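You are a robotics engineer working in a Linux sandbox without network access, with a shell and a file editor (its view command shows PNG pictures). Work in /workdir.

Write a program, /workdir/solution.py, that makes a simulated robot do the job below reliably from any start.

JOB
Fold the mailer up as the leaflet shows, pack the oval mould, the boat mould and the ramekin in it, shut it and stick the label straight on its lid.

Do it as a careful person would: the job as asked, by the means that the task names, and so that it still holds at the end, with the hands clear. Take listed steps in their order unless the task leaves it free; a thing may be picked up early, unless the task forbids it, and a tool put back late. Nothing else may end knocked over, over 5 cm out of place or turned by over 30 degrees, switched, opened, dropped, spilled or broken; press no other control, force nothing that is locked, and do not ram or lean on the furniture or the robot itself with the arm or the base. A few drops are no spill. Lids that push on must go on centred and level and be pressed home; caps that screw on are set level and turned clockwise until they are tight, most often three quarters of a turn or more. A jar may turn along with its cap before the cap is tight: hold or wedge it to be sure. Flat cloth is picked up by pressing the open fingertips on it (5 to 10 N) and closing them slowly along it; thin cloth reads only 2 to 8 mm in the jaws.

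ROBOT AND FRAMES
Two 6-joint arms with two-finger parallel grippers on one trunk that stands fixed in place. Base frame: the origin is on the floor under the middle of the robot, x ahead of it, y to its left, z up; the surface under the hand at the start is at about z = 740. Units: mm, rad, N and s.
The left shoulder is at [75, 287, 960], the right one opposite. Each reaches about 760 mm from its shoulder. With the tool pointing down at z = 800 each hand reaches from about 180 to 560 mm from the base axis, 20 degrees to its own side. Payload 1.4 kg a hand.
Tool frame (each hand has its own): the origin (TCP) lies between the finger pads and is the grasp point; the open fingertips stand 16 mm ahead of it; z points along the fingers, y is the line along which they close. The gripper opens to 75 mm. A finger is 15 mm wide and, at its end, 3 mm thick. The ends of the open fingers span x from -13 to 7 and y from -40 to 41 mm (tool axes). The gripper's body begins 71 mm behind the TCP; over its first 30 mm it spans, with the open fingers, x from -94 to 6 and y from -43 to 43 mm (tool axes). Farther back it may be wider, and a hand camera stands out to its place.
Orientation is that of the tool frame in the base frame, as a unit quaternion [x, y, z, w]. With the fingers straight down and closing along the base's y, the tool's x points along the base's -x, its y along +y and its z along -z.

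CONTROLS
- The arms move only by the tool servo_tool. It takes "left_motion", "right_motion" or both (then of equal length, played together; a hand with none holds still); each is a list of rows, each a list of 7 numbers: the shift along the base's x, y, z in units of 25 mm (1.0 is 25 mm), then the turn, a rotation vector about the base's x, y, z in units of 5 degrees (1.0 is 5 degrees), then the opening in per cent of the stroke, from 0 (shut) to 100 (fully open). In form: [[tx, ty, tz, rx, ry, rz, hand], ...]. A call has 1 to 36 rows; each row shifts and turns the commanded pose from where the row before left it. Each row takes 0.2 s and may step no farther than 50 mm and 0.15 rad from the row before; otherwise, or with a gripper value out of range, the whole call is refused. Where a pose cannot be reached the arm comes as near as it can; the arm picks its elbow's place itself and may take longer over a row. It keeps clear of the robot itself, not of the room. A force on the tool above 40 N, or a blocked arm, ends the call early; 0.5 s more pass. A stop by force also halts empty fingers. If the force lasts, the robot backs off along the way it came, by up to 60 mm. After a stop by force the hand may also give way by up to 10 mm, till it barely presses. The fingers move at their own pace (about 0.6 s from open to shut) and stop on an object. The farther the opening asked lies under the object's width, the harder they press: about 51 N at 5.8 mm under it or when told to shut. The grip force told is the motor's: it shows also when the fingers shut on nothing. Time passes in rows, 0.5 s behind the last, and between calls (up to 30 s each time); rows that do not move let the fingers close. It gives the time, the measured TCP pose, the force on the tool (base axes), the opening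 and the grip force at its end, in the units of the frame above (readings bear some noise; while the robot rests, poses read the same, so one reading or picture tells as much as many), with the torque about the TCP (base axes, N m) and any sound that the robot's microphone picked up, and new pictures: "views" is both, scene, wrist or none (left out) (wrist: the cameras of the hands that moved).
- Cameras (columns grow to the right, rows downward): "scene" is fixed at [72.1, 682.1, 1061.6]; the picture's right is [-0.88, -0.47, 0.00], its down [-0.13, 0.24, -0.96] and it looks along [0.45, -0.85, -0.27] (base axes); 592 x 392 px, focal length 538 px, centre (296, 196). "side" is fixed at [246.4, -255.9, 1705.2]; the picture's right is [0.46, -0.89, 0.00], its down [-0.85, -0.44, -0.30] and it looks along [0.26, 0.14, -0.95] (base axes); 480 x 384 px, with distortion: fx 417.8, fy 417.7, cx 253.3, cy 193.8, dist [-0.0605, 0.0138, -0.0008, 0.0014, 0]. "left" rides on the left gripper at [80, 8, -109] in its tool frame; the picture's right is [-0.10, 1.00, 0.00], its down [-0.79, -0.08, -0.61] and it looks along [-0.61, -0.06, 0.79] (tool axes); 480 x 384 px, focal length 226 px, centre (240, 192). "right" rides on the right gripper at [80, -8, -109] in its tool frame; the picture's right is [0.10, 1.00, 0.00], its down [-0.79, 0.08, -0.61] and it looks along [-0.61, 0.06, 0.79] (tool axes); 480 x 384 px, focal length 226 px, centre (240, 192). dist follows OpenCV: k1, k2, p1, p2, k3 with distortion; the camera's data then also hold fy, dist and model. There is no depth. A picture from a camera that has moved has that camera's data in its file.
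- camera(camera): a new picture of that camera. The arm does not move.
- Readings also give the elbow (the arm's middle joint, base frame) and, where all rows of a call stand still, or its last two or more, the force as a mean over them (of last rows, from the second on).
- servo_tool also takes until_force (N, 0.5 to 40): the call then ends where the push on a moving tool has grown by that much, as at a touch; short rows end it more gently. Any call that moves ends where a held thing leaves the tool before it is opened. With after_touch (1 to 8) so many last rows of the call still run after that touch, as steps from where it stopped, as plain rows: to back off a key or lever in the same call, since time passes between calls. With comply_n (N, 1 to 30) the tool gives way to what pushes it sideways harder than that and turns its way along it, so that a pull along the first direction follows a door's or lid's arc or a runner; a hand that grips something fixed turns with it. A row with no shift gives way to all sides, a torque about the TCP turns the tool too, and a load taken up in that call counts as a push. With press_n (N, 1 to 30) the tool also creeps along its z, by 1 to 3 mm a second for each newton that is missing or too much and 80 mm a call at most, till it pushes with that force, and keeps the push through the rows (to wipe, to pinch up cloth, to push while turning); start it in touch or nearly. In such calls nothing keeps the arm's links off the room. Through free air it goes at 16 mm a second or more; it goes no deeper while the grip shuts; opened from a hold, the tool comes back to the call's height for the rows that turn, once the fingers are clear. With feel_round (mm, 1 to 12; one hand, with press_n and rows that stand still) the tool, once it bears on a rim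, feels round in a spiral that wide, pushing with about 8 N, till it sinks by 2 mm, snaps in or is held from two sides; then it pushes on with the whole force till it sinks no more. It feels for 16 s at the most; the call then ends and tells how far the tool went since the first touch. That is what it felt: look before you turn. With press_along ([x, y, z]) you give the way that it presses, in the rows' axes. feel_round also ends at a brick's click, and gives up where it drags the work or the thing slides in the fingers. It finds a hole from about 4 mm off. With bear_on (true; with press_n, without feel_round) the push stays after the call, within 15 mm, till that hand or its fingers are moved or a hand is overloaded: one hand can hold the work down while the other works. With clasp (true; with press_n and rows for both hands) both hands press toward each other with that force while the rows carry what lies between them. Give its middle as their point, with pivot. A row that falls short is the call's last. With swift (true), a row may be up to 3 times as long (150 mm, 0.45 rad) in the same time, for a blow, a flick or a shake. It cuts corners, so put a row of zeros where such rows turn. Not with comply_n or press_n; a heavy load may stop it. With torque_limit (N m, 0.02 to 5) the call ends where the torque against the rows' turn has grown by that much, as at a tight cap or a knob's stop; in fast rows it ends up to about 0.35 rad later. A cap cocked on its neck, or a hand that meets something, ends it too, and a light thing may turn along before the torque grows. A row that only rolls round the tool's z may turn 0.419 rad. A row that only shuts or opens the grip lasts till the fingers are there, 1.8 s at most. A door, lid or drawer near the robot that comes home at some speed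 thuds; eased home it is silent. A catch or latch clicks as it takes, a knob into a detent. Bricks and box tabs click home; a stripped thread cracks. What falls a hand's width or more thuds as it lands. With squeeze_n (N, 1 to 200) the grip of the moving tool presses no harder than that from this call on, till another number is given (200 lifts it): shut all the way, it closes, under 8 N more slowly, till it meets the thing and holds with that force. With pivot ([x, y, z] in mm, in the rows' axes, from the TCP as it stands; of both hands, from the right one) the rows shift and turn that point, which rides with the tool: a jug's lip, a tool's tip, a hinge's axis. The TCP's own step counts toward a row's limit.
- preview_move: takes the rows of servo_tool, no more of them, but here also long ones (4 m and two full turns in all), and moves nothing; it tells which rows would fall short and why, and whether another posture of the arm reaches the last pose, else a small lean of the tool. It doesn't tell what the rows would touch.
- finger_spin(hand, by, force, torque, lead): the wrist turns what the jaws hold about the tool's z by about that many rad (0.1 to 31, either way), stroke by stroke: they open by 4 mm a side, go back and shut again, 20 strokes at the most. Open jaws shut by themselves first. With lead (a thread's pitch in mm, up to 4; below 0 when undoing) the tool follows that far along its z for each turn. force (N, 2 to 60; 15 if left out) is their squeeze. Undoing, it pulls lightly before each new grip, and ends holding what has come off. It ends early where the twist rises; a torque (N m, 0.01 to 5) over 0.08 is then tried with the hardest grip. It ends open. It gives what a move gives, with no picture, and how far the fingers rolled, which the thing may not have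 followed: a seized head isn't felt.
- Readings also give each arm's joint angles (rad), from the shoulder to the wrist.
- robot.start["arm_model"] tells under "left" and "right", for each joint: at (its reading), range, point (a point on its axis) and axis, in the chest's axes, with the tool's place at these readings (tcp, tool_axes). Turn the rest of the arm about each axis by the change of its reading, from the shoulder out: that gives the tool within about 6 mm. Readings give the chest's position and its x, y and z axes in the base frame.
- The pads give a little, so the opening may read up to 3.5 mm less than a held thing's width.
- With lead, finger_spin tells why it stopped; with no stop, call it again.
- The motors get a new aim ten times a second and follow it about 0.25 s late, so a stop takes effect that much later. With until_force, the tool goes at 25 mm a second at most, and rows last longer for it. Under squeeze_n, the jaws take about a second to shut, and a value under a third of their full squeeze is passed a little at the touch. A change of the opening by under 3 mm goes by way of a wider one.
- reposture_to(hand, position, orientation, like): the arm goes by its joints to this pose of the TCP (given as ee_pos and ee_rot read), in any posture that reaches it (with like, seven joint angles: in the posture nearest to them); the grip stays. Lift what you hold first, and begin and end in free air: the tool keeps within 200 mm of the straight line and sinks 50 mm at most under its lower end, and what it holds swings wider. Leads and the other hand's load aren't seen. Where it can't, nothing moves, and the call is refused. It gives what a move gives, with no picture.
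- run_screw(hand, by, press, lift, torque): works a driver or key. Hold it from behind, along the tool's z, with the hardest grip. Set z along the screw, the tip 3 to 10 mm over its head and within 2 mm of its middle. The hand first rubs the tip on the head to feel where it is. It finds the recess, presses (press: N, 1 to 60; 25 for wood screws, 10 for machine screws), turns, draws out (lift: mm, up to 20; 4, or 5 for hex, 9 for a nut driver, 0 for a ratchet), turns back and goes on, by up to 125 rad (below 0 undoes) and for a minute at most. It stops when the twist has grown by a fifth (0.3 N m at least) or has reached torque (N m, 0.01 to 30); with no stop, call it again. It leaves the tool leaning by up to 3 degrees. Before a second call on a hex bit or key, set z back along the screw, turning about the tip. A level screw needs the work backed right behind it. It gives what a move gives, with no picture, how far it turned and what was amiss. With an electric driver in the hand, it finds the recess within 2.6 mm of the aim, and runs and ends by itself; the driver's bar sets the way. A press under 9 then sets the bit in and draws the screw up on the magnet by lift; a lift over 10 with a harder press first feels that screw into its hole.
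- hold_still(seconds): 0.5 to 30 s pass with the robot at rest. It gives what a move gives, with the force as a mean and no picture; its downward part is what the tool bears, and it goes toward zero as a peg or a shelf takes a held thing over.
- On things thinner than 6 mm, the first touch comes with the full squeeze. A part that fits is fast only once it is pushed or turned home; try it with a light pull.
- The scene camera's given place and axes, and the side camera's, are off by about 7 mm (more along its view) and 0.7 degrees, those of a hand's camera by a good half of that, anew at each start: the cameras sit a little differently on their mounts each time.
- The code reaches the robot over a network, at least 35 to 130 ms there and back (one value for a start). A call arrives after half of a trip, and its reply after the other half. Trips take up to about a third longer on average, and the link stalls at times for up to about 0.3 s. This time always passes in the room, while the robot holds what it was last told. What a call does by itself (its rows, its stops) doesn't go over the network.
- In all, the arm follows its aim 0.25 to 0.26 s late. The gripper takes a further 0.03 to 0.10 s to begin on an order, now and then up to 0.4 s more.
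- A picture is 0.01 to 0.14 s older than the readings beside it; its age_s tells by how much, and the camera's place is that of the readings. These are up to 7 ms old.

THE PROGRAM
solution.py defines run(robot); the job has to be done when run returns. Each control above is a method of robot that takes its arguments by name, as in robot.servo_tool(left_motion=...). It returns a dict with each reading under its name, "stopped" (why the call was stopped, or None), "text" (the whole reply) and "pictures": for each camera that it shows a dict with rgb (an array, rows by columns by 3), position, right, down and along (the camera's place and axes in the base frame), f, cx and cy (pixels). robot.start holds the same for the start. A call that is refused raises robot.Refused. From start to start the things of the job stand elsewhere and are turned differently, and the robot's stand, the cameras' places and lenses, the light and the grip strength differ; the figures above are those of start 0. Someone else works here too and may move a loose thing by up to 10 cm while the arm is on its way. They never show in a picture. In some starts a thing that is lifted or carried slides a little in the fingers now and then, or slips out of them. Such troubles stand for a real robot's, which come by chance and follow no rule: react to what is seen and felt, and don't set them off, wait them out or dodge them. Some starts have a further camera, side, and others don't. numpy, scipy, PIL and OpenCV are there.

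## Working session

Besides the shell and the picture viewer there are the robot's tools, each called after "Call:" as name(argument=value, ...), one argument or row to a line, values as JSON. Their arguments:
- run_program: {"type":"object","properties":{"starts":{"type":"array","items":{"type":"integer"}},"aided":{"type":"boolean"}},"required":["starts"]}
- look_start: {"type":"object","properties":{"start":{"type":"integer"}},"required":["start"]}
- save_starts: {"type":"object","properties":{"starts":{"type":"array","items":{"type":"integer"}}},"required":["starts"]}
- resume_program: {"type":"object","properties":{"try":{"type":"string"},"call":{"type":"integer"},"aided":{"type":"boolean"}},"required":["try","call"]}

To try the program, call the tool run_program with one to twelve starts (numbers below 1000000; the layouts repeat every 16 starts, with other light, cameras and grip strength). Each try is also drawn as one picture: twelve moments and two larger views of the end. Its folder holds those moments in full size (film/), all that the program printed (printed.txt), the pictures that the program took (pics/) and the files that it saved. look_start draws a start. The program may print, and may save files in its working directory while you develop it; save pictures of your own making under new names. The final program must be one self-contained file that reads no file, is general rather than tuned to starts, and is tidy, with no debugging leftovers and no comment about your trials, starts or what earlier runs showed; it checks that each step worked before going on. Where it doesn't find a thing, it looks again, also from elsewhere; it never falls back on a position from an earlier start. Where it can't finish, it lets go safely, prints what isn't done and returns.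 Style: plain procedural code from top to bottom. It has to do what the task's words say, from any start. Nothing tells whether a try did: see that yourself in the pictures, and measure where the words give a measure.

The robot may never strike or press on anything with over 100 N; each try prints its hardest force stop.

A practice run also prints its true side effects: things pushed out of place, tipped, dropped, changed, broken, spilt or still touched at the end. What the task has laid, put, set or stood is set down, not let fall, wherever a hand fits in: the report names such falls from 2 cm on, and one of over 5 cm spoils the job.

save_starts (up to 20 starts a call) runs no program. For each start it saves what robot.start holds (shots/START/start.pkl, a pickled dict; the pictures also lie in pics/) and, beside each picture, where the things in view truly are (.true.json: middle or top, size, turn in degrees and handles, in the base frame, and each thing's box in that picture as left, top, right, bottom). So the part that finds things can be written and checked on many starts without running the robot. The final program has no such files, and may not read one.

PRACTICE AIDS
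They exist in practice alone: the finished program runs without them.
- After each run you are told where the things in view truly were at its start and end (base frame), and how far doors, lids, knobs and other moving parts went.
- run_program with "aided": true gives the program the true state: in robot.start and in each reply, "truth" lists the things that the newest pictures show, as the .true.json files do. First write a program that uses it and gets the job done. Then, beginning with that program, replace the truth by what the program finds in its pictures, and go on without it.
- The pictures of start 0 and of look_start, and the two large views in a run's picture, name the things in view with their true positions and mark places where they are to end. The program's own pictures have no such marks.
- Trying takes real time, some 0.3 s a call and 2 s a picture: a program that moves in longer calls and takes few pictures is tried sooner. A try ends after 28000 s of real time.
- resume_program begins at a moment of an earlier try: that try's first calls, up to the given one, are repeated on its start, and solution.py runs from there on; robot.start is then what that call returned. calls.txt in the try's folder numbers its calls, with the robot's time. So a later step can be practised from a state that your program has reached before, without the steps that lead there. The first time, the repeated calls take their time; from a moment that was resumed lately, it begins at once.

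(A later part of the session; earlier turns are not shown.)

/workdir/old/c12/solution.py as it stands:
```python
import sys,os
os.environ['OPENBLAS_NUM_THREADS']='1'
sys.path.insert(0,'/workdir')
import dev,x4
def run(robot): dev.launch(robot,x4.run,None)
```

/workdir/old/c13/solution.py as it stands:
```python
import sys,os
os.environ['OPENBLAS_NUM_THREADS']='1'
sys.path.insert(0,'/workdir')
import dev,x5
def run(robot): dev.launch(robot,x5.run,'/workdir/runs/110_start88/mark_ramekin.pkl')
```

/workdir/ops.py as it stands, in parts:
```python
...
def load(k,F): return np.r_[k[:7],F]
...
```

Call:
run_program(
  starts=[160,161,162,163,164,165],
  aided=true,
)

```text
start 160: the program ran to its end; ended at 999 s after 581 calls; force stops 0; side effects: none; picture: runs/121_start160/film.png
truly, at the start (base frame, mm): mailer middle [385.0, -49.0, 741.0], turned -116.0 degrees; oval mould middle [408.0, -349.0, 749.0], turned 83.0 degrees; mailer inside top [389.0, -50.0, 743.0], turned -116.0 degrees; boat mould middle [366.0, 231.0, 748.0], turned 139.0 degrees; ramekin middle [589.0, 131.0, 751.0], turned 111.0 degrees; label middle [522.0, -366.0, 815.0], turned -82.0 degrees; mailer left front ear middle [362.0, 83.0, 741.0], turned to -0.0 degrees (shut 90.0, open 0.0); mailer front wall middle [313.0, -13.0, 741.0], turned to 0.0 degrees (shut 90.0, open 0.0); mailer left outer wall middle [438.0, 57.0, 741.0], turned to -0.0 degrees (shut 90.0, open 0.0); mailer left wall top middle [452.0, 86.0, 741.0], turned to -0.0 degrees (shut 90.0, open 0.0); mailer left inner wall middle [466.0, 114.0, 741.0], turned to -0.0 degrees (shut 90.0, open 0.0); mailer right inner wall middle [305.0, -211.0, 741.0], turned to -0.0 degrees (shut 90.0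, open 0.0); mailer right wall top middle [319.0, -183.0, 741.0], turned to -0.0 degrees (shut 90.0, open 0.0); mailer left back ear middle [504.0, 12.0, 741.0], turned to 0.0 degrees (shut 90.0, open 0.0); mailer right front ear middle [267.0, -110.0, 741.0], turned to -0.0 degrees (shut 90.0, open 0.0); mailer right outer wall middle [333.0, -154.0, 741.0], turned to -0.0 degrees (shut 90.0, open 0.0)
truly, at the end (base frame, mm): mailer middle [389.0, 8.0, 741.0], turned -88.0 degrees; oval mould middle [393.0, 49.0, 752.0], turned 99.0 degrees; mailer inside top [393.0, 8.0, 743.0], turned -88.0 degrees; boat mould middle [394.0, -43.0, 751.0], turned 88.0 degrees; ramekin middle [406.0, -1.0, 754.0], turned -28.0 degrees; label middle [522.0, -366.0, 815.0], turned -82.0 degrees; mailer left lid wing middle [441.0, 108.0, 850.0], turned to -0.0 degrees (shut 90.0, open 0.0); mailer left wall top middle [387.0, 93.0, 799.0], turned to 94.6 degrees (shut 90.0, open 0.0); mailer right lid wing middle [447.0, -88.0, 850.0], turned to -0.0 degrees (shut 90.0, open 0.0); mailer left front ear middle [356.0, 92.0, 770.0], turned to 89.4 degrees (shut 90.0, open 0.0); plain silver cup middle [318.0, 350.0, 753.0], turned -128.0 degrees; mailer left outer wall middle [386.0, 96.0, 771.0], turned to 89.5 degrees (shut 90.0, open 0.0); mailer right wall top middle [392.0, -77.0, 799.0], turned to 94.1 degrees (shut 90.0, open 0.0); mailer left inner wall middle [387.0, 89.0, 771.0], turned to 84.7 degrees (shut 90.0, open 0.0); fluted gold cup middle [394.0, 350.0, 753.0], turned -128.0 degrees; mailer left back ear middle [416.0, 94.0, 769.0], turned to 89.4 degrees (shut 90.0, open 0.0)
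truly, parts that move: mailer left front ear turns from 90 (shut) to 0 (open) degrees: -0 at the start, -78.9 to 164.5 on the way, 89.4 at the end; mailer front wall turns from 90 (shut) to 0 (open) degrees: 0 at the start, 0 to 161.6 on the way, 86.6 at the end; mailer left outer wall turns from 90 (shut) to 0 (open) degrees: -0 at the start, -0.2 to 90.1 on the way, 89.5 at the end; mailer left wall top turns from 90 (shut) to 0 (open) degrees: -0 at the start, -0 to 98.8 on the way, 94.6 at the end; mailer left inner wall turns from 90 (shut) to 0 (open) degrees: -0 at the start, -0.1 to 108.6 on the way, 84.7 at the end; mailer right inner wall turns from 90 (shut) to 0 (open) degrees: -0 at the start, -0 to 108.9 on the way, 85.2 at the end; mailer right wall top turns from 90 (shut) to 0 (open) degrees: -0 at the start, -0 to 99.1 on the way, 94.1 at the end; mailer left back ear turns from 90 (shut) to 0 (open) degrees: 0 at the start, -43.9 to 172 on the way, 89.4 at the end

start 161: the program ran to its end; ended at 1060 s after 609 calls; force stops 0; side effects: none; picture: runs/121_start161/film.png
truly, at the start (base frame, mm): mailer middle [446.0, -3.0, 741.0], turned -92.0 degrees; oval mould middle [504.0, -376.0, 749.0], turned -16.0 degrees; mailer inside top [450.0, -3.0, 743.0], turned -92.0 degrees; boat mould middle [445.0, 265.0, 748.0], turned 95.0 degrees; ramekin middle [641.0, 185.0, 751.0], turned 122.0 degrees; label middle [591.0, -348.0, 815.0], turned -102.0 degrees; mailer left front ear middle [371.0, 107.0, 741.0], turned to -0.0 degrees (shut 90.0, open 0.0); mailer front wall middle [366.0, 0.0, 741.0], turned to 0.0 degrees (shut 90.0, open 0.0); mailer left outer wall middle [450.0, 115.0, 741.0], turned to -0.0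 degrees (shut 90.0, open 0.0); mailer left wall top middle [451.0, 147.0, 741.0], turned to -0.0 degrees (shut 90.0, open 0.0); mailer left inner wall middle [452.0, 178.0, 741.0], turned to -0.0 degrees (shut 90.0, open 0.0); mailer right front ear middle [364.0, -108.0, 741.0], turned to -0.0 degrees (shut 90.0, open 0.0); mailer left back ear middle [529.0, 102.0, 741.0], turned to 0.0 degrees (shut 90.0, open 0.0); mailer back wall middle [527.0, -6.0, 741.0], turned to -0.0 degrees (shut 90.0, open 0.0); mailer right wall top middle [442.0, -153.0, 741.0], turned to -0.0 degrees (shut 90.0, open 0.0); mailer right inner wall middle [441.0, -184.0, 741.0], turned to -0.0 degrees (shut 90.0, open 0.0)
truly, at the end (base frame, mm): mailer middle [409.0, 12.0, 741.0], turned -86.0 degrees; oval mould middle [416.0, 55.0, 752.0], turned 102.0 degrees; mailer inside top [413.0, 13.0, 743.0], turned -86.0 degrees; boat mould middle [421.0, -38.0, 751.0], turned 81.0 degrees; ramekin middle [425.0, 4.0, 754.0], turned 12.0 degrees; label middle [591.0, -348.0, 815.0], turned -102.0 degrees; mailer right lid wing middle [472.0, -81.0, 850.0], turned to -0.2 degrees (shut 90.0, open 0.0); mailer left lid wing middle [458.0, 114.0, 850.0], turned to -0.6 degrees (shut 90.0, open 0.0); mailer right wall top middle [415.0, -73.0, 799.0], turned to 94.7 degrees (shut 90.0, open 0.0); mailer left wall top middle [403.0, 97.0, 799.0], turned to 94.6 degrees (shut 90.0, open 0.0); mailer right front ear middle [385.0, -75.0, 770.0], turned to 89.4 degrees (shut 90.0, open 0.0); mailer right outer wall middle [416.0, -76.0, 771.0], turned to 89.5 degrees (shut 90.0, open 0.0); mailer left front ear middle [373.0, 95.0, 770.0], turned to 89.4 degrees (shut 90.0, open 0.0); mailer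 right inner wall middle [415.0, -69.0, 771.0], turned to 84.5 degrees (shut 90.0, open 0.0); mailer left outer wall middle [402.0, 101.0, 771.0], turned to 89.5 degrees (shut 90.0, open 0.0); plain silver cup middle [418.0, 350.0, 753.0], turned -128.0 degrees
truly, parts that move: mailer left front ear turns from 90 (shut) to 0 (open) degrees: -0 at the start, -74.9 to 165.3 on the way, 89.4 at the end; mailer front wall turns from 90 (shut) to 0 (open) degrees: 0 at the start, 0 to 160.2 on the way, 87.7 at the end; mailer left outer wall turns from 90 (shut) to 0 (open) degrees: -0 at the start, -0.2 to 90.4 on the way, 89.5 at the end; mailer left wall top turns from 90 (shut) to 0 (open) degrees: -0 at the start, -0 to 99.1 on the way, 94.6 at the end; mailer left inner wall turns from 90 (shut) to 0 (open) degrees: -0 at the start, -0.1 to 109.1 on the way, 84.7 at the end; mailer right front ear turns from 90 (shut) to 0 (open) degrees: -0 at the start, -74.9 to 166.7 on the way, 89.4 at the end; mailer left back ear turns from 90 (shut) to 0 (open) degrees: 0 at the start, -54.8 to 172 on the way, 89.4 at the end; mailer back wall turns from 90 (shut) to 0 (open) degrees: -0 at the start, -0 to 157.2 on the way, 87.7 at the end

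start 162: the program ran to its end; ended at 898 s after 518 calls; force stops 0; side effects: none; picture: runs/121_start162/film.png
truly, at the start (base frame, mm): mailer middle [351.0, 76.0, 741.0], turned -111.0 degrees; oval mould middle [383.0, -329.0, 749.0], turned -145.0 degrees; mailer inside top [355.0, 75.0, 743.0], turned -111.0 degrees; boat mould middle [555.0, 209.0, 748.0], turned -34.0 degrees; ramekin middle [365.0, 321.0, 751.0], turned 77.0 degrees; label middle [483.0, -357.0, 815.0], turned -72.0 degrees; mailer right inner wall middle [287.0, -93.0, 741.0], turned to -0.0 degrees (shut 90.0, open 0.0); mailer right back ear middle [387.0, -52.0, 741.0], turned to 0.0 degrees (shut 90.0, open 0.0); mailer right wall top middle [298.0, -64.0, 741.0], turned to -0.0 degrees (shut 90.0, open 0.0); mailer right outer wall middle [309.0, -34.0, 741.0], turned to -0.0 degrees (shut 90.0, open 0.0); mailer right lid wing middle [466.0, -72.0, 741.0], turned to 0.0 degrees (shut 90.0, open 0.0); mailer front wall middle [276.0, 105.0, 741.0], turned to 0.0 degrees (shut 90.0, open 0.0); mailer left front ear middle [315.0, 205.0, 741.0], turned to -0.0 degrees (shut 90.0, open 0.0); mailer left outer wall middle [393.0, 186.0, 741.0], turned to -0.0 degrees (shut 90.0, open 0.0); mailer left wall top middle [404.0, 216.0, 741.0], turned to -0.0 degrees (shut 90.0, open 0.0); mailer back wall middle [426.0, 48.0, 741.0], turned to -0.0 degrees (shut 90.0, open 0.0)
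truly, at the end (base frame, mm): mailer middle [409.0, -4.0, 741.0], turned -90.0 degrees; oval mould middle [417.0, 37.0, 752.0], turned -87.0 degrees; mailer inside top [413.0, -4.0, 743.0], turned -90.0 degrees; boat mould middle [414.0, -54.0, 751.0], turned -103.0 degrees; ramekin middle [425.0, -14.0, 754.0], turned -4.0 degrees; label middle [483.0, -357.0, 815.0], turned -72.0 degrees; mailer left lid wing middle [467.0, 94.0, 850.0], turned to -0.7 degrees (shut 90.0, open 0.0); mailer left wall top middle [410.0, 82.0, 799.0], turned to 94.7 degrees (shut 90.0, open 0.0); mailer right lid wing middle [465.0, -102.0, 850.0], turned to 0.0 degrees (shut 90.0, open 0.0); mailer right wall top middle [409.0, -89.0, 799.0], turned to 94.9 degrees (shut 90.0, open 0.0); mailer left front ear middle [379.0, 82.0, 770.0], turned to 89.4 degrees (shut 90.0, open 0.0); mailer left outer wall middle [410.0, 85.0, 771.0], turned to 89.5 degrees (shut 90.0, open 0.0); mailer left inner wall middle [410.0, 78.0, 771.0], turned to 84.6 degrees (shut 90.0, open 0.0); mailer right front ear middle [378.0, -89.0, 770.0], turned to 89.4 degrees (shut 90.0, open 0.0); mailer right outer wall middle [409.0, -92.0, 771.0], turned to 89.5 degrees (shut 90.0, open 0.0); mailer left back ear middle [440.0, 81.0, 770.0], turned to 89.4 degrees (shut 90.0, open 0.0)
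truly, parts that move: mailer right inner wall turns from 90 (shut) to 0 (open) degrees: -0 at the start, -0.1 to 108.7 on the way, 84.4 at the end; mailer right back ear turns from 90 (shut) to 0 (open) degrees: 0 at the start, -60.3 to 172 on the way, 89.4 at the end; mailer right wall top turns from 90 (shut) to 0 (open) degrees: -0 at the start, -0 to 98.3 on the way, 94.9 at the end; mailer right outer wall turns from 90 (shut) to 0 (open) degrees: -0 at the start, -0.1 to 90.1 on the way, 89.5 at the end; mailer right lid wing turns from 90 (shut) to 0 (open) degrees: 0 at the start, 0 to 0.1 on the way, 0 at the end; mailer front wall turns from 90 (shut) to 0 (open) degrees: 0 at the start, 0 to 160.8 on the way, 86.5 at the end; mailer left front ear turns from 90 (shut) to 0 (open) degrees: -0 at the start, -76.6 to 164.6 on the way, 89.4 at the end; mailer left outer wall turns from 90 (shut) to 0 (open) degrees: -0 at the start, -0.2 to 90.4 on the way, 89.5 at the end

start 163: the program ran to its end; ended at 1010 s after 554 calls; force stops 0; side effects: none; picture: runs/121_start163/film.png
truly, at the start (base frame, mm): mailer middle [403.0, -59.0, 741.0], turned -123.0 degrees; oval mould middle [344.0, -502.0, 749.0], turned 21.0 degrees; mailer inside top [406.0, -61.0, 743.0], turned -123.0 degrees; boat mould middle [375.0, 155.0, 748.0], turned -144.0 degrees; ramekin middle [597.0, 59.0, 751.0], turned 32.0 degrees; label middle [503.0, -471.0, 815.0], turned -82.0 degrees; mailer front wall middle [336.0, -15.0, 741.0], turned to 0.0 degrees (shut 90.0, open 0.0); mailer left front ear middle [396.0, 74.0, 741.0], turned to -0.0 degrees (shut 90.0, open 0.0); mailer right front ear middle [278.0, -105.0, 741.0], turned to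 -0.0 degrees (shut 90.0, open 0.0); mailer right inner wall middle [304.0, -210.0, 741.0], turned to -0.0 degrees (shut 90.0, open 0.0); mailer left outer wall middle [467.0, 40.0, 741.0], turned to -0.0 degrees (shut 90.0, open 0.0); mailer right wall top middle [321.0, -184.0, 741.0], turned to -0.0 degrees (shut 90.0, open 0.0); mailer right outer wall middle [339.0, -157.0, 741.0], turned to -0.0 degrees (shut 90.0, open 0.0); mailer right back ear middle [410.0, -192.0, 741.0], turned to 0.0 degrees (shut 90.0, open 0.0); plain silver cup middle [318.0, 250.0, 753.0], turned -128.0 degrees; mailer left wall top middle [485.0, 67.0, 741.0], turned to -0.0 degrees (shut 90.0, open 0.0)
truly, at the end (base frame, mm): mailer middle [415.0, -57.0, 741.0], turned -88.0 degrees; oval mould middle [423.0, -15.0, 752.0], turned 100.0 degrees; mailer inside top [419.0, -57.0, 743.0], turned -88.0 degrees; boat mould middle [425.0, -110.0, 751.0], turned -94.0 degrees; ramekin middle [430.0, -67.0, 754.0], turned -150.0 degrees; label middle [503.0, -471.0, 815.0], turned -82.0 degrees; mailer right lid wing middle [476.0, -153.0, 849.0], turned to 0.0 degrees (shut 90.0, open 0.0); mailer right wall top middle [418.0, -142.0, 799.0], turned to 94.9 degrees (shut 90.0, open 0.0); plain silver cup middle [318.0, 250.0, 753.0], turned -128.0 degrees; mailer right front ear middle [387.0, -143.0, 770.0], turned to 89.4 degrees (shut 90.0, open 0.0); fluted gold cup middle [394.0, 250.0, 753.0], turned -128.0 degrees; mailer right outer wall middle [418.0, -145.0, 771.0], turned to 89.5 degrees (shut 90.0, open 0.0); mailer right inner wall middle [418.0, -138.0, 771.0], turned to 84.4 degrees (shut 90.0, open 0.0); plain silver cup middle [318.0, 325.0, 753.0], turned -141.0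 degrees; fluted gold cup middle [394.0, 325.0, 753.0], turned -141.0 degrees; mailer right back ear middle [448.0, -141.0, 770.0], turned to 89.4 degrees (shut 90.0, open 0.0)
truly, parts that move: mailer front wall turns from 90 (shut) to 0 (open) degrees: 0 at the start, -0.1 to 160.3 on the way, 87.2 at the end; mailer left front ear turns from 90 (shut) to 0 (open) degrees: -0 at the start, -75 to 164 on the way, 89.4 at the end; mailer right front ear turns from 90 (shut) to 0 (open) degrees: -0 at the start, -75 to 165.2 on the way, 89.4 at the end; mailer right inner wall turns from 90 (shut) to 0 (open) degrees: -0 at the start, -0 to 109 on the way, 84.4 at the end; mailer left outer wall turns from 90 (shut) to 0 (open) degrees: -0 at the start, -0.2 to 90.4 on the way, 89.5 at the end; mailer right wall top turns from 90 (shut) to 0 (open) degrees: -0 at the start, -0 to 98.7 on the way, 94.9 at the end; mailer right outer wall turns from 90 (shut) to 0 (open) degrees: -0 at the start, -0 to 89.9 on the way, 89.5 at the end; mailer right back ear turns from 90 (shut) to 0 (open) degrees: 0 at the start, -73.5 to 172 on the way, 89.4 at the end

start 164: the program ran to its end; ended at 1048 s after 645 calls; force stops 0; side effects: none; picture: runs/121_start164/film.png
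truly, at the start (base frame, mm): mailer middle [435.0, 0.0, 741.0], turned -70.0 degrees; oval mould middle [453.0, -289.0, 749.0], turned 83.0 degrees; mailer inside top [439.0, 2.0, 743.0], turned -70.0 degrees; boat mould middle [370.0, 246.0, 748.0], turned 138.0 degrees; ramekin middle [561.0, 153.0, 754.0], turned -17.0 degrees; label middle [568.0, -385.0, 815.0], turned -93.0 degrees; mailer left front ear middle [324.0, 74.0, 741.0], turned to -0.0 degrees (shut 90.0, open 0.0); mailer left outer wall middle [394.0, 111.0, 741.0], turned to 0.0 degrees (shut 90.0, open 0.0); mailer left wall top middle [383.0, 141.0, 741.0], turned to 0.0 degrees (shut 90.0, open 0.0); mailer left inner wall middle [372.0, 170.0, 741.0], turned to 0.0 degrees (shut 90.0, open 0.0); mailer front wall middle [360.0, -27.0, 741.0], turned to -0.0 degrees (shut 90.0, open 0.0); mailer left back ear middle [472.0, 128.0, 741.0], turned to 0.0 degrees (shut 90.0, open 0.0); mailer right front ear middle [398.0, -128.0, 741.0], turned to -0.0 degrees (shut 90.0, open 0.0); mailer back wall middle [511.0, 28.0, 741.0], turned to -0.0 degrees (shut 90.0, open 0.0); mailer right outer wall middle [476.0, -110.0, 741.0], turned to -0.0 degrees (shut 90.0, open 0.0); mailer left lid wing middle [551.0, 148.0, 741.0], turned to -0.0 degrees (shut 90.0, open 0.0)
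truly, at the end (base frame, mm): mailer middle [407.0, 34.0, 741.0], turned -87.0 degrees; oval mould middle [413.0, 76.0, 752.0], turned 103.0 degrees; mailer inside top [411.0, 34.0, 743.0], turned -87.0 degrees; boat mould middle [418.0, -17.0, 751.0], turned 83.0 degrees; ramekin middle [422.0, 25.0, 754.0], turned 69.0 degrees; label middle [568.0, -385.0, 815.0], turned -93.0 degrees; mailer left lid wing middle [459.0, 135.0, 850.0], turned to -0.5 degrees (shut 90.0, open 0.0); mailer left wall top middle [403.0, 119.0, 799.0], turned to 94.6 degrees (shut 90.0, open 0.0); mailer left front ear middle [373.0, 117.0, 770.0], turned to 89.4 degrees (shut 90.0, open 0.0); mailer left outer wall middle [403.0, 122.0, 771.0], turned to 89.5 degrees (shut 90.0, open 0.0); plain silver cup middle [368.0, 350.0, 753.0], turned -128.0 degrees; mailer left inner wall middle [403.0, 115.0, 771.0], turned to 84.7 degrees (shut 90.0, open 0.0); mailer right lid wing middle [469.0, -61.0, 850.0], turned to -0.0 degrees (shut 90.0, open 0.0); mailer left back ear middle [432.0, 120.0, 769.0], turned to 89.4 degrees (shut 90.0, open 0.0); mailer right wall top middle [412.0, -51.0, 799.0], turned to 94.1 degrees (shut 90.0, open 0.0); mailer tuck flap middle [470.0, 37.0, 924.0], turned to 0.1 degrees (shut 90.0, open 0.0)
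truly, parts that move: mailer left front ear turns from 90 (shut) to 0 (open) degrees: -0 at the start, -78.9 to 164.6 on the way, 89.4 at the end; mailer left outer wall turns from 90 (shut) to 0 (open) degrees: 0 at the start, -0.2 to 90.2 on the way, 89.5 at the end; mailer left wall top turns from 90 (shut) to 0 (open) degrees: 0 at the start, 0 to 98.8 on the way, 94.6 at the end; mailer left inner wall turns from 90 (shut) to 0 (open) degrees: 0 at the start, -0.1 to 110.6 on the way, 84.7 at the end; mailer front wall turns from 90 (shut) to 0 (open) degrees: -0 at the start, -0 to 161.6 on the way, 87 at the end; mailer left back ear turns from 90 (shut) to 0 (open) degrees: 0 at the start, -39.7 to 172 on the way, 89.4 at the end; mailer right front ear turns from 90 (shut) to 0 (open) degrees: -0 at the start, -78.9 to 164.9 on the way, 89.4 at the end; mailer back wall turns from 90 (shut) to 0 (open) degrees: -0 at the start, -0 to 161.4 on the way, 89.1 at the end

start 165: the program ran to its end; ended at 944 s after 553 calls; force stops 0; side effects: none; picture: runs/121_start165/film.png
truly, at the start (base frame, mm): mailer middle [389.0, -88.0, 741.0], turned -85.0 degrees; oval mould middle [327.0, -413.0, 749.0], turned -169.0 degrees; mailer inside top [393.0, -88.0, 743.0], turned -85.0 degrees; boat mould middle [542.0, 178.0, 748.0], turned 101.0 degrees; ramekin middle [571.0, 95.0, 751.0], turned 87.0 degrees; label middle [509.0, -400.0, 815.0], turned -118.0 degrees; plain silver cup middle [318.0, 375.0, 753.0], turned -141.0 degrees; plain silver cup middle [318.0, 450.0, 753.0], turned -154.0 degrees; fluted gold cup middle [394.0, 375.0, 753.0], turned -141.0 degrees; fluted gold cup middle [394.0, 450.0, 753.0], turned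 -154.0 degrees; plain silver cup middle [318.0, 300.0, 753.0], turned -128.0 degrees; plain silver cup middle [318.0, 525.0, 753.0], turned -167.0 degrees; mailer right front ear middle [319.0, -202.0, 741.0], turned to -0.0 degrees (shut 90.0, open 0.0); mailer right outer wall middle [399.0, -205.0, 741.0], turned to -0.0 degrees (shut 90.0, open 0.0); mailer right wall top middle [401.0, -237.0, 741.0], turned to -0.0 degrees (shut 90.0, open 0.0); fluted gold cup middle [394.0, 300.0, 753.0], turned -128.0 degrees
truly, at the end (base frame, mm): mailer middle [410.0, -4.0, 741.0], turned -88.0 degrees; oval mould middle [417.0, 39.0, 752.0], turned -79.0 degrees; mailer inside top [414.0, -4.0, 743.0], turned -88.0 degrees; boat mould middle [421.0, -55.0, 751.0], turned 82.0 degrees; ramekin middle [426.0, -13.0, 754.0], turned -88.0 degrees; label middle [509.0, -400.0, 815.0], turned -118.0 degrees; plain silver cup middle [318.0, 300.0, 753.0], turned -128.0 degrees; mailer right lid wing middle [471.0, -100.0, 850.0], turned to -0.0 degrees (shut 90.0, open 0.0); mailer left lid wing middle [464.0, 96.0, 850.0], turned to -0.0 degrees (shut 90.0, open 0.0); fluted gold cup middle [394.0, 300.0, 753.0], turned -128.0 degrees; mailer right wall top middle [413.0, -89.0, 799.0], turned to 94.9 degrees (shut 90.0, open 0.0); mailer left wall top middle [408.0, 82.0, 799.0], turned to 94.6 degrees (shut 90.0, open 0.0); mailer right front ear middle [382.0, -90.0, 770.0], turned to 89.4 degrees (shut 90.0, open 0.0); mailer right outer wall middle [413.0, -92.0, 771.0], turned to 89.5 degrees (shut 90.0, open 0.0); mailer left front ear middle [377.0, 80.0, 770.0], turned to 89.4 degrees (shut 90.0, open 0.0); plain silver cup middle [318.0, 375.0, 753.0], turned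 -141.0 degrees
truly, parts that move: mailer right front ear turns from 90 (shut) to 0 (open) degrees: -0 at the start, -78.4 to 163.8 on the way, 89.4 at the end; mailer right outer wall turns from 90 (shut) to 0 (open) degrees: -0 at the start, -0 to 90.4 on the way, 89.5 at the end; mailer right wall top turns from 90 (shut) to 0 (open) degrees: -0 at the start, -0 to 99.2 on the way, 94.9 at the end; mailer left inner wall turns from 90 (shut) to 0 (open) degrees: -0 at the start, -0.1 to 112.5 on the way, 84.7 at the end; mailer left wall top turns from 90 (shut) to 0 (open) degrees: -0 at the start, -0 to 98.9 on the way, 94.6 at the end; mailer right inner wall turns from 90 (shut) to 0 (open) degrees: -0 at the start, -0 to 109.9 on the way, 84.4 at the end; mailer left front ear turns from 90 (shut) to 0 (open) degrees: -0 at the start, -78.4 to 164 on the way, 89.4 at the end; mailer front wall turns from 90 (shut) to 0 (open) degrees: 0 at the start, 0 to 161.2 on the way, 86.9 at the end
```

```bash
cd /workdir && cp fallback3.py solution.py; for d in runs/121_*; do echo "== $d"; grep -h "below\|FORCED\|\(oval\|boat\|ramekin\) end \|REPORT\|Error\|NEAR\|STOP.*force\|STOP.*block" $d/out.txt | cut -c1-110; done
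```

```text
== runs/121_start160
433 FORCED (0, [0, 65])
441 below 0.72 67 true 66
466 below 0.58 2 true 3
514 below 0.53 5 true 7
553 below 0.61 9 true 7
578 oval end [ 5.4 40.8 12. ] yaw 7 tilt 0 [743.0, 762.0] 0.0
578 boat end [  3.2 -51.1  11. ] yaw -4 tilt 0 [743.0, 760.0] 0.0
578 ramekin end [16.7 -9.6 14. ] yaw 60 tilt 0 [743.0, 765.0] 0.0
579 REPORT The mailer is folded, packed, shut and labelled.
== runs/121_start161
366 below 0.65 3 true 22
437 FORCED (1, [5, -70])
446 below 0.65 71 true 55
472 below 0.56 4 true 18
507 STOP stopped in row 11 (left hand): the arm was blocked; the commanded pose is now the measured
560 below 0.59 12 true 18
606 oval end [10.  42.4 12. ] yaw 8 tilt 0 [743.0, 762.0] 0.0
606 boat end [  8.5 -50.7  11. ] yaw -13 tilt 0 [743.0, 760.0] 0.0
606 ramekin end [15.4 -9.1 14. ] yaw -82 tilt 0 [743.0, 765.0] 0.0
607 REPORT The mailer is folded, packed, shut and labelled.
== runs/121_start162
345 below 0.59 2 true 20
410 below 0.59 4 true 25
443 FORCED (2, [10, -85])
452 below 0.61 87 true 103
478 below 0.61 7 true 25
515 oval end [ 8. 41. 12.] yaw 3 tilt 0 [743.0, 762.0] 0.0
515 boat end [  5. -50.  11.] yaw -13 tilt 0 [743.0, 760.0] 0.0
515 ramekin end [ 16. -10.  14.] yaw 86 tilt 0 [743.0, 765.0] 0.0
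516 REPORT The mailer is folded, packed, shut and labelled.
== runs/121_start163
182 NEAR right {'leaflet': 5}
410 below 0.49 4 true 20
442 NEAR left {'neighbour': 3}
452 below 0.6 4 true 18
495 FORCED (2, [12, -24])
504 below 0.41 21 true 32
518 below 0.62 8 true 18
551 oval end [ 9.5 41.7 12. ] yaw 8 tilt 0 [743.0, 762.0] 0.0
551 boat end [  8.1 -53.3  11. ] yaw -6 tilt 0 [743.0, 760.0] 0.0
551 ramekin end [ 14.6 -10.5  14. ] yaw -62 tilt 0 [743.0, 765.0] 0.0
552 REPORT The mailer is folded, packed, shut and labelled.
== runs/121_start164
417 NEAR right {'stand': 5}
418 NEAR right {'stand': 1}
419 NEAR right {'stand': 1}
472 below 0.64 3 true 12
513 FORCED (1, [20, 20])
523 below 0.41 20 true 32
537 below 0.52 3 true 10
599 below 0.77 8 true 9
642 oval end [ 8.2 41.6 12. ] yaw 10 tilt 0 [743.0, 762.0] 0.1
642 boat end [  8.3 -51.5  11. ] yaw -10 tilt 0 [743.0, 760.0] 0.1
642 ramekin end [14.5 -9.8 14. ] yaw -24 tilt 0 [743.0, 765.0] 0.1
643 REPORT The mailer is folded, packed, shut and labelled.
== runs/121_start165
394 FORCED (0, [15, 25])
403 below 0.64 28 true 33
418 below 0.56 1 true 7
468 below 0.48 4 true 4
514 below 0.63 9 true 3
550 oval end [ 8.5 42.7 12. ] yaw 9 tilt 0 [743.0, 762.0] 0.1
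550 boat end [  9.2 -51.4  11. ] yaw -10 tilt 0 [743.0, 760.0] 0.1
550 ramekin end [15.7 -9.6 14. ] yaw 0 tilt 0 [743.0, 765.0] 0.1
551 REPORT The mailer is folded, packed, shut and labelled.
```

```bash
cd /workdir && awk '$1>=488 && $1<=545' runs/121_start161/out.txt | cut -c1-150; python3 - <<'E'
import devlog
L=devlog.load('runs/121_start161')
for x in L[503:511]: r=x['r']; print(x['n'],x['name'],r.get('left_ee_pos'),r.get('left_ft_force'),r.get('left_joint angles'),r.get('right_ee_pos'))
E
mkdir -p old/c15 && cp kin.py core.py vis.py cal.py find.py room.py ops.py seen.py steps.py lid.py pack.py begin.py pre.py label.py job.py old/c15/ && cp final.py fallback4.py && cp final.py solution.py && python3 -c "import solution"
```

```text
488 obs left 0.62 moved [-0.3  0.6] -0.1 err [-2.5  3.2] -0.5  outerR~80 topR~78
489 packed 0.5422755981044446
489 MARK boat
489 swing left [50, 0, 0] 7 [62, 44]
492 spy 0.91523768479091
492 seen [650.1 154.2] ease -1000.0
492 park [526. 184.] 0.0
492 swing left [0, 0, 0] 42 [44, 78]
497 pick 35 0.9 [13.6  6.2] -20
505 pick 0 0.91 [16.9  6. ] -63
505 UNREACH left 4 [670. 179. 855.]
506 swing left [0, 0, 0] 39 [68, 54]
507 STOP stopped in row 11 (left hand): the arm was blocked; the commanded pose is now the measured
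510 spy 0.27807343688247216
510 swing left [0, 0, 0] 46 [54, 70]
513 spy 0.8773299244220675
513 seen [652.9 155.2] ease -1000.0
513 park [586. 172.] -90.0
513 swing left [0, 0, 0] 66 [70, 81]
516 pick 35 0.93 [1.4 2.3] 6
520 pick 0 0.5 [-3.5 -3.7] -1
523 near [1.2 0.6 0.8]
523 ramekin at [243.7 160.5  11. ] yaw 29 tilt 0 [740.0, 762.0] 28.0
525 ramekin up [230.  166.2  23. ] yaw 44 tilt 4 [750.0, 777.0] 3.9
525 swing left [0, 0, 0] 9 [30, 30]
531 ramekin parked [169.7 181.4  11. ] yaw 3 tilt 0 [740.0, 762.0] 27.6
531 swing left [0, 0, 0] 7 [22, 33]
534 spy 0.9327334082686362
534 seen [578.9 174.1] ease 13.96748697922469
534 swing left [0, 0, 0] 3 [36, 11]
537 pick 35 0.94 [ 2.3 -0.4] 2
544 pick 0 0.71 [-2.1 -1.2] 17
503 hold_still [659.1, 212.8, 798.4] [4.1, -1.3, 0.3] [0.093, 1.36, 0.0, 0.4, 0.892, 1.309, -0.274] [395.6, -189.3, 891.3]
504 hold_still [659.0, 213.0, 798.3] [4.4, -0.4, 0.6] [0.093, 1.36, 0.0, 0.4, 0.892, 1.309, -0.274] [395.6, -189.3, 891.3]
505 camera None None None None
506 servo_tool [657.5, 213.6, 854.6] [-4.7, 0.2, -0.2] [0.091, 1.297, 0.0, 0.314, 1.011, 1.309, -0.272] [395.7, -189.3, 891.3]
507 servo_tool [585.5, 200.6, 863.4] [-7.4, 2.5, -0.5] [0.195, 0.731, 0.0, 1.356, 0.469, 1.6, 0.003] [395.9, -189.2, 891.6]
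508 hold_still [580.0, 201.9, 857.4] [-8.1, 1.8, -0.5] [0.195, 0.731, 0.0, 1.37, 0.476, 1.6, 0.003] [395.9, -189.2, 891.6]
509 hold_still [579.7, 201.9, 857.0] [-10.0, 1.2, -1.5] [0.195, 0.731, 0.0, 1.372, 0.476, 1.6, 0.003] [395.9, -189.2, 891.6]
510 camera None None None None
```

Call:
run_program(
  starts=[166,167,168,169,170,171,172,173,174,175,176,177],
)

```text
start 166: the program ran to its end; ended at 1304 s after 741 calls; force stops 0; side effects: none; picture: runs/122_start166/film.png
truly, at the start (base frame, mm): mailer middle [393.0, -22.0, 741.0], turned -92.0 degrees; oval mould middle [298.0, -469.0, 749.0], turned -139.0 degrees; mailer inside top [397.0, -22.0, 743.0], turned -92.0 degrees; boat mould middle [447.0, 225.0, 748.0], turned 81.0 degrees; ramekin middle [594.0, 95.0, 753.0], turned -46.0 degrees; label middle [503.0, -381.0, 815.0], turned -74.0 degrees; mailer right inner wall middle [386.0, -203.0, 741.0], turned to 0.0 degrees (shut 90.0, open 0.0); mailer right wall top middle [387.0, -171.0, 741.0], turned to 0.0 degrees (shut 90.0, open 0.0); mailer left front ear middle [319.0, 89.0, 741.0], turned to -0.0 degrees (shut 90.0, open 0.0); mailer right outer wall middle [388.0, -139.0, 741.0], turned to -0.0 degrees (shut 90.0, open 0.0); mailer front wall middle [313.0, -18.0, 741.0], turned to 0.0 degrees (shut 90.0, open 0.0); mailer right front ear middle [310.0, -126.0, 741.0], turned to -0.0 degrees (shut 90.0, open 0.0); label feeder middle [546.0, -368.0, 777.0], turned -74.0 degrees; mailer right back ear middle [468.0, -132.0, 741.0], turned to 0.0 degrees (shut 90.0, open 0.0); mailer left outer wall middle [398.0, 96.0, 741.0], turned to -0.0 degrees (shut 90.0, open 0.0); mailer left wall top middle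 [399.0, 128.0, 741.0], turned to -0.0 degrees (shut 90.0, open 0.0)
truly, at the end (base frame, mm): mailer middle [385.0, -39.0, 741.0], turned -89.0 degrees; oval mould middle [392.0, 6.0, 752.0], turned -82.0 degrees; mailer inside top [389.0, -39.0, 743.0], turned -89.0 degrees; boat mould middle [391.0, -86.0, 751.0], turned 84.0 degrees; ramekin middle [405.0, -46.0, 754.0], turned -171.0 degrees; label middle [389.0, -59.0, 800.0], turned -90.0 degrees; mailer right wall top middle [386.0, -124.0, 799.0], turned to 93.0 degrees (shut 90.0, open 0.0); mailer right front ear middle [354.0, -124.0, 771.0], turned to 89.4 degrees (shut 90.0, open 0.0); mailer right outer wall middle [386.0, -127.0, 771.0], turned to 89.5 degrees (shut 90.0, open 0.0); mailer right lid wing middle [386.0, -115.0, 777.0], turned to 92.1 degrees (shut 90.0, open 0.0); mailer right inner wall middle [386.0, -120.0, 771.0], turned to 86.3 degrees (shut 90.0, open 0.0); plain silver cup middle [318.0, 300.0, 753.0], turned -128.0 degrees; mailer right back ear middle [414.0, -124.0, 769.0], turned to 89.5 degrees (shut 90.0, open 0.0); fluted gold cup middle [394.0, 300.0, 753.0], turned -128.0 degrees; mailer lid middle [385.0, -39.0, 798.0], turned to 90.1 degrees (shut 90.0, open 0.0); plain silver cup middle [318.0, 375.0, 753.0], turned -141.0 degrees
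truly, parts that move: mailer right inner wall turns from 90 (shut) to 0 (open) degrees: 0 at the start, 0 to 108.5 on the way, 86.3 at the end; mailer right wall top turns from 90 (shut) to 0 (open) degrees: 0 at the start, 0 to 99.1 on the way, 93 at the end; mailer left front ear turns from 90 (shut) to 0 (open) degrees: -0 at the start, -74.9 to 164 on the way, 89.4 at the end; mailer right outer wall turns from 90 (shut) to 0 (open) degrees: -0 at the start, -0 to 90.4 on the way, 89.5 at the end; mailer front wall turns from 90 (shut) to 0 (open) degrees: 0 at the start, 0 to 160.2 on the way, 85 at the end; mailer right front ear turns from 90 (shut) to 0 (open) degrees: -0 at the start, -74.9 to 165.2 on the way, 89.4 at the end; mailer right back ear turns from 90 (shut) to 0 (open) degrees: 0 at the start, -75.3 to 172 on the way, 89.5 at the end; mailer left outer wall turns from 90 (shut) to 0 (open) degrees: -0 at the start, -0.2 to 90.5 on the way, 89.5 at the end
The mailer is folded, packed, shut and labelled.

start 167: the program ran to its end; ended at 1220 s after 696 calls; force stops 0; side effects: none; picture: runs/122_start167/film.png
truly, at the start (base frame, mm): mailer middle [430.0, -10.0, 741.0], turned -94.0 degrees; oval mould middle [424.0, -350.0, 749.0], turned 65.0 degrees; mailer inside top [434.0, -10.0, 743.0], turned -94.0 degrees; boat mould middle [415.0, 253.0, 748.0], turned -109.0 degrees; ramekin middle [595.0, 158.0, 751.0], turned -118.0 degrees; label middle [545.0, -293.0, 815.0], turned -79.0 degrees; mailer left front ear middle [359.0, 103.0, 741.0], turned to -0.0 degrees (shut 90.0, open 0.0); mailer front wall middle [350.0, -4.0, 741.0], turned to 0.0 degrees (shut 90.0, open 0.0); mailer left outer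 wall middle [438.0, 107.0, 741.0], turned to -0.0 degrees (shut 90.0, open 0.0); mailer right front ear middle [342.0, -111.0, 741.0], turned to -0.0 degrees (shut 90.0, open 0.0); mailer left wall top middle [441.0, 140.0, 741.0], turned to -0.0 degrees (shut 90.0, open 0.0); mailer left inner wall middle [443.0, 171.0, 741.0], turned to -0.0 degrees (shut 90.0, open 0.0); mailer right wall top middle [418.0, -159.0, 741.0], turned to -0.0 degrees (shut 90.0, open 0.0); mailer right inner wall middle [416.0, -191.0, 741.0], turned to -0.0 degrees (shut 90.0, open 0.0); mailer right outer wall middle [421.0, -127.0, 741.0], turned to -0.0 degrees (shut 90.0, open 0.0); mailer left back ear middle [517.0, 91.0, 741.0], turned to 0.0 degrees (shut 90.0, open 0.0)
truly, at the end (base frame, mm): mailer middle [381.0, 30.0, 741.0], turned -86.0 degrees; oval mould middle [386.0, 73.0, 752.0], turned 103.0 degrees; mailer inside top [385.0, 30.0, 743.0], turned -86.0 degrees; boat mould middle [384.0, -21.0, 751.0], turned -95.0 degrees; ramekin middle [395.0, 21.0, 754.0], turned 138.0 degrees; label middle [381.0, 9.0, 799.0], turned -86.0 degrees; mailer left wall top middle [376.0, 115.0, 799.0], turned to 94.4 degrees (shut 90.0, open 0.0); mailer left front ear middle [345.0, 113.0, 771.0], turned to 89.4 degrees (shut 90.0, open 0.0); mailer left outer wall middle [376.0, 118.0, 771.0], turned to 89.5 degrees (shut 90.0, open 0.0); mailer left lid wing middle [377.0, 106.0, 776.0], turned to 92.4 degrees (shut 90.0, open 0.0); mailer left inner wall middle [376.0, 111.0, 771.0], turned to 84.8 degrees (shut 90.0, open 0.0); mailer left back ear middle [404.0, 117.0, 769.0], turned to 89.5 degrees (shut 90.0, open 0.0); plain silver cup middle [368.0, 350.0, 753.0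], turned -128.0 degrees; mailer right wall top middle [387.0, -55.0, 799.0], turned to 93.4 degrees (shut 90.0, open 0.0); mailer right front ear middle [355.0, -57.0, 771.0], turned to 89.4 degrees (shut 90.0, open 0.0); mailer right outer wall middle [387.0, -58.0, 771.0], turned to 89.5 degrees (shut 90.0, open 0.0)
truly, parts that move: mailer left front ear turns from 90 (shut) to 0 (open) degrees: -0 at the start, -78.8 to 164.5 on the way, 89.4 at the end; mailer front wall turns from 90 (shut) to 0 (open) degrees: 0 at the start, 0 to 161.6 on the way, 85.2 at the end; mailer left outer wall turns from 90 (shut) to 0 (open) degrees: -0 at the start, -0.2 to 90.5 on the way, 89.5 at the end; mailer right front ear turns from 90 (shut) to 0 (open) degrees: -0 at the start, -78.8 to 164.7 on the way, 89.4 at the end; mailer left wall top turns from 90 (shut) to 0 (open) degrees: -0 at the start, -0 to 99 on the way, 94.4 at the end; mailer left inner wall turns from 90 (shut) to 0 (open) degrees: -0 at the start, -0.1 to 106.6 on the way, 84.8 at the end; mailer right wall top turns from 90 (shut) to 0 (open) degrees: -0 at the start, -0 to 99.3 on the way, 93.4 at the end; mailer right inner wall turns from 90 (shut) to 0 (open) degrees: -0 at the start, -0 to 107 on the way, 85.9 at the end
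The mailer is folded, packed, shut and labelled.

start 168: the program ran to its end; ended at 1261 s after 721 calls; force stops 0; side effects: none; picture: runs/122_start168/film.png
truly, at the start (base frame, mm): mailer middle [275.0, -117.0, 741.0], turned -90.0 degrees; oval mould middle [281.0, -426.0, 749.0], turned -66.0 degrees; mailer inside top [279.0, -117.0, 743.0], turned -90.0 degrees; boat mould middle [511.0, 170.0, 748.0], turned 128.0 degrees; ramekin middle [419.0, 116.0, 751.0], turned -2.0 degrees; label middle [448.0, -364.0, 815.0], turned -71.0 degrees; plain silver cup middle [268.0, 375.0, 753.0], turned -141.0 degrees; fluted gold cup middle [344.0, 375.0, 753.0], turned -141.0 degrees; plain silver cup middle [268.0, 450.0, 753.0], turned -154.0 degrees; fluted gold cup middle [344.0, 450.0, 753.0], turned -154.0 degrees; plain silver cup middle [268.0, 300.0, 753.0], turned -128.0 degrees; fluted gold cup middle [344.0, 300.0, 753.0], turned -128.0 degrees; plain silver cup middle [268.0, 525.0, 753.0], turned -167.0 degrees; fluted gold cup middle [344.0, 525.0, 753.0], turned -167.0 degrees; mailer right wall top middle [276.0, -267.0, 741.0], turned to -0.0 degrees (shut 90.0, open 0.0); mailer right outer wall middle [276.0, -234.0, 741.0], turned to -0.0 degrees (shut 90.0, open 0.0)
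truly, at the end (base frame, mm): mailer middle [381.0, -32.0, 741.0], turned -92.0 degrees; oval mould middle [389.0, 11.0, 752.0], turned -83.0 degrees; mailer inside top [385.0, -32.0, 743.0], turned -92.0 degrees; boat mould middle [382.0, -85.0, 751.0], turned 99.0 degrees; ramekin middle [394.0, -42.0, 754.0], turned -169.0 degrees; label middle [378.0, -56.0, 799.0], turned -92.0 degrees; mailer right wall top middle [379.0, -117.0, 799.0], turned to 93.0 degrees (shut 90.0, open 0.0); mailer right front ear middle [347.0, -116.0, 771.0], turned to 89.4 degrees (shut 90.0, open 0.0); mailer right outer wall middle [378.0, -121.0, 771.0], turned to 89.5 degrees (shut 90.0, open 0.0); fluted gold cup middle [344.0, 300.0, 753.0], turned -128.0 degrees; mailer right lid wing middle [380.0, -108.0, 776.0], turned to 92.1 degrees (shut 90.0, open 0.0); mailer right inner wall middle [379.0, -114.0, 771.0], turned to 86.3 degrees (shut 90.0, open 0.0); plain silver cup middle [268.0, 300.0, 753.0], turned -128.0 degrees; mailer right back ear middle [407.0, -118.0, 769.0], turned to 89.5 degrees (shut 90.0, open 0.0); mailer left wall top middle [384.0, 53.0, 799.0], turned to 94.1 degrees (shut 90.0, open 0.0); fluted gold cup middle [344.0, 375.0, 753.0], turned -141.0 degrees
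truly, parts that move: mailer right wall top turns from 90 (shut) to 0 (open) degrees: -0 at the start, -0 to 98.4 on the way, 93 at the end; mailer right outer wall turns from 90 (shut) to 0 (open) degrees: -0 at the start, -0 to 90.4 on the way, 89.5 at the end; mailer right inner wall turns from 90 (shut) to 0 (open) degrees: -0 at the start, -0.1 to 108.6 on the way, 86.3 at the end; mailer left inner wall turns from 90 (shut) to 0 (open) degrees: -0 at the start, -0.1 to 109.5 on the way, 85.2 at the end; mailer right front ear turns from 90 (shut) to 0 (open) degrees: -0 at the start, -72.5 to 165.2 on the way, 89.4 at the end; mailer right back ear turns from 90 (shut) to 0 (open) degrees: 0 at the start, -78.7 to 167.7 on the way, 89.5 at the end; mailer left wall top turns from 90 (shut) to 0 (open) degrees: -0 at the start, -0 to 98.9 on the way, 94.1 at the end; mailer left outer wall turns from 90 (shut) to 0 (open) degrees: -0 at the start, -0.2 to 90.4 on the way, 89.5 at the end
The mailer is folded, packed, shut and labelled.

start 169: the program ran to its end; ended at 1322 s after 763 calls; force stops 0; side effects: none; picture: runs/122_start169/film.png
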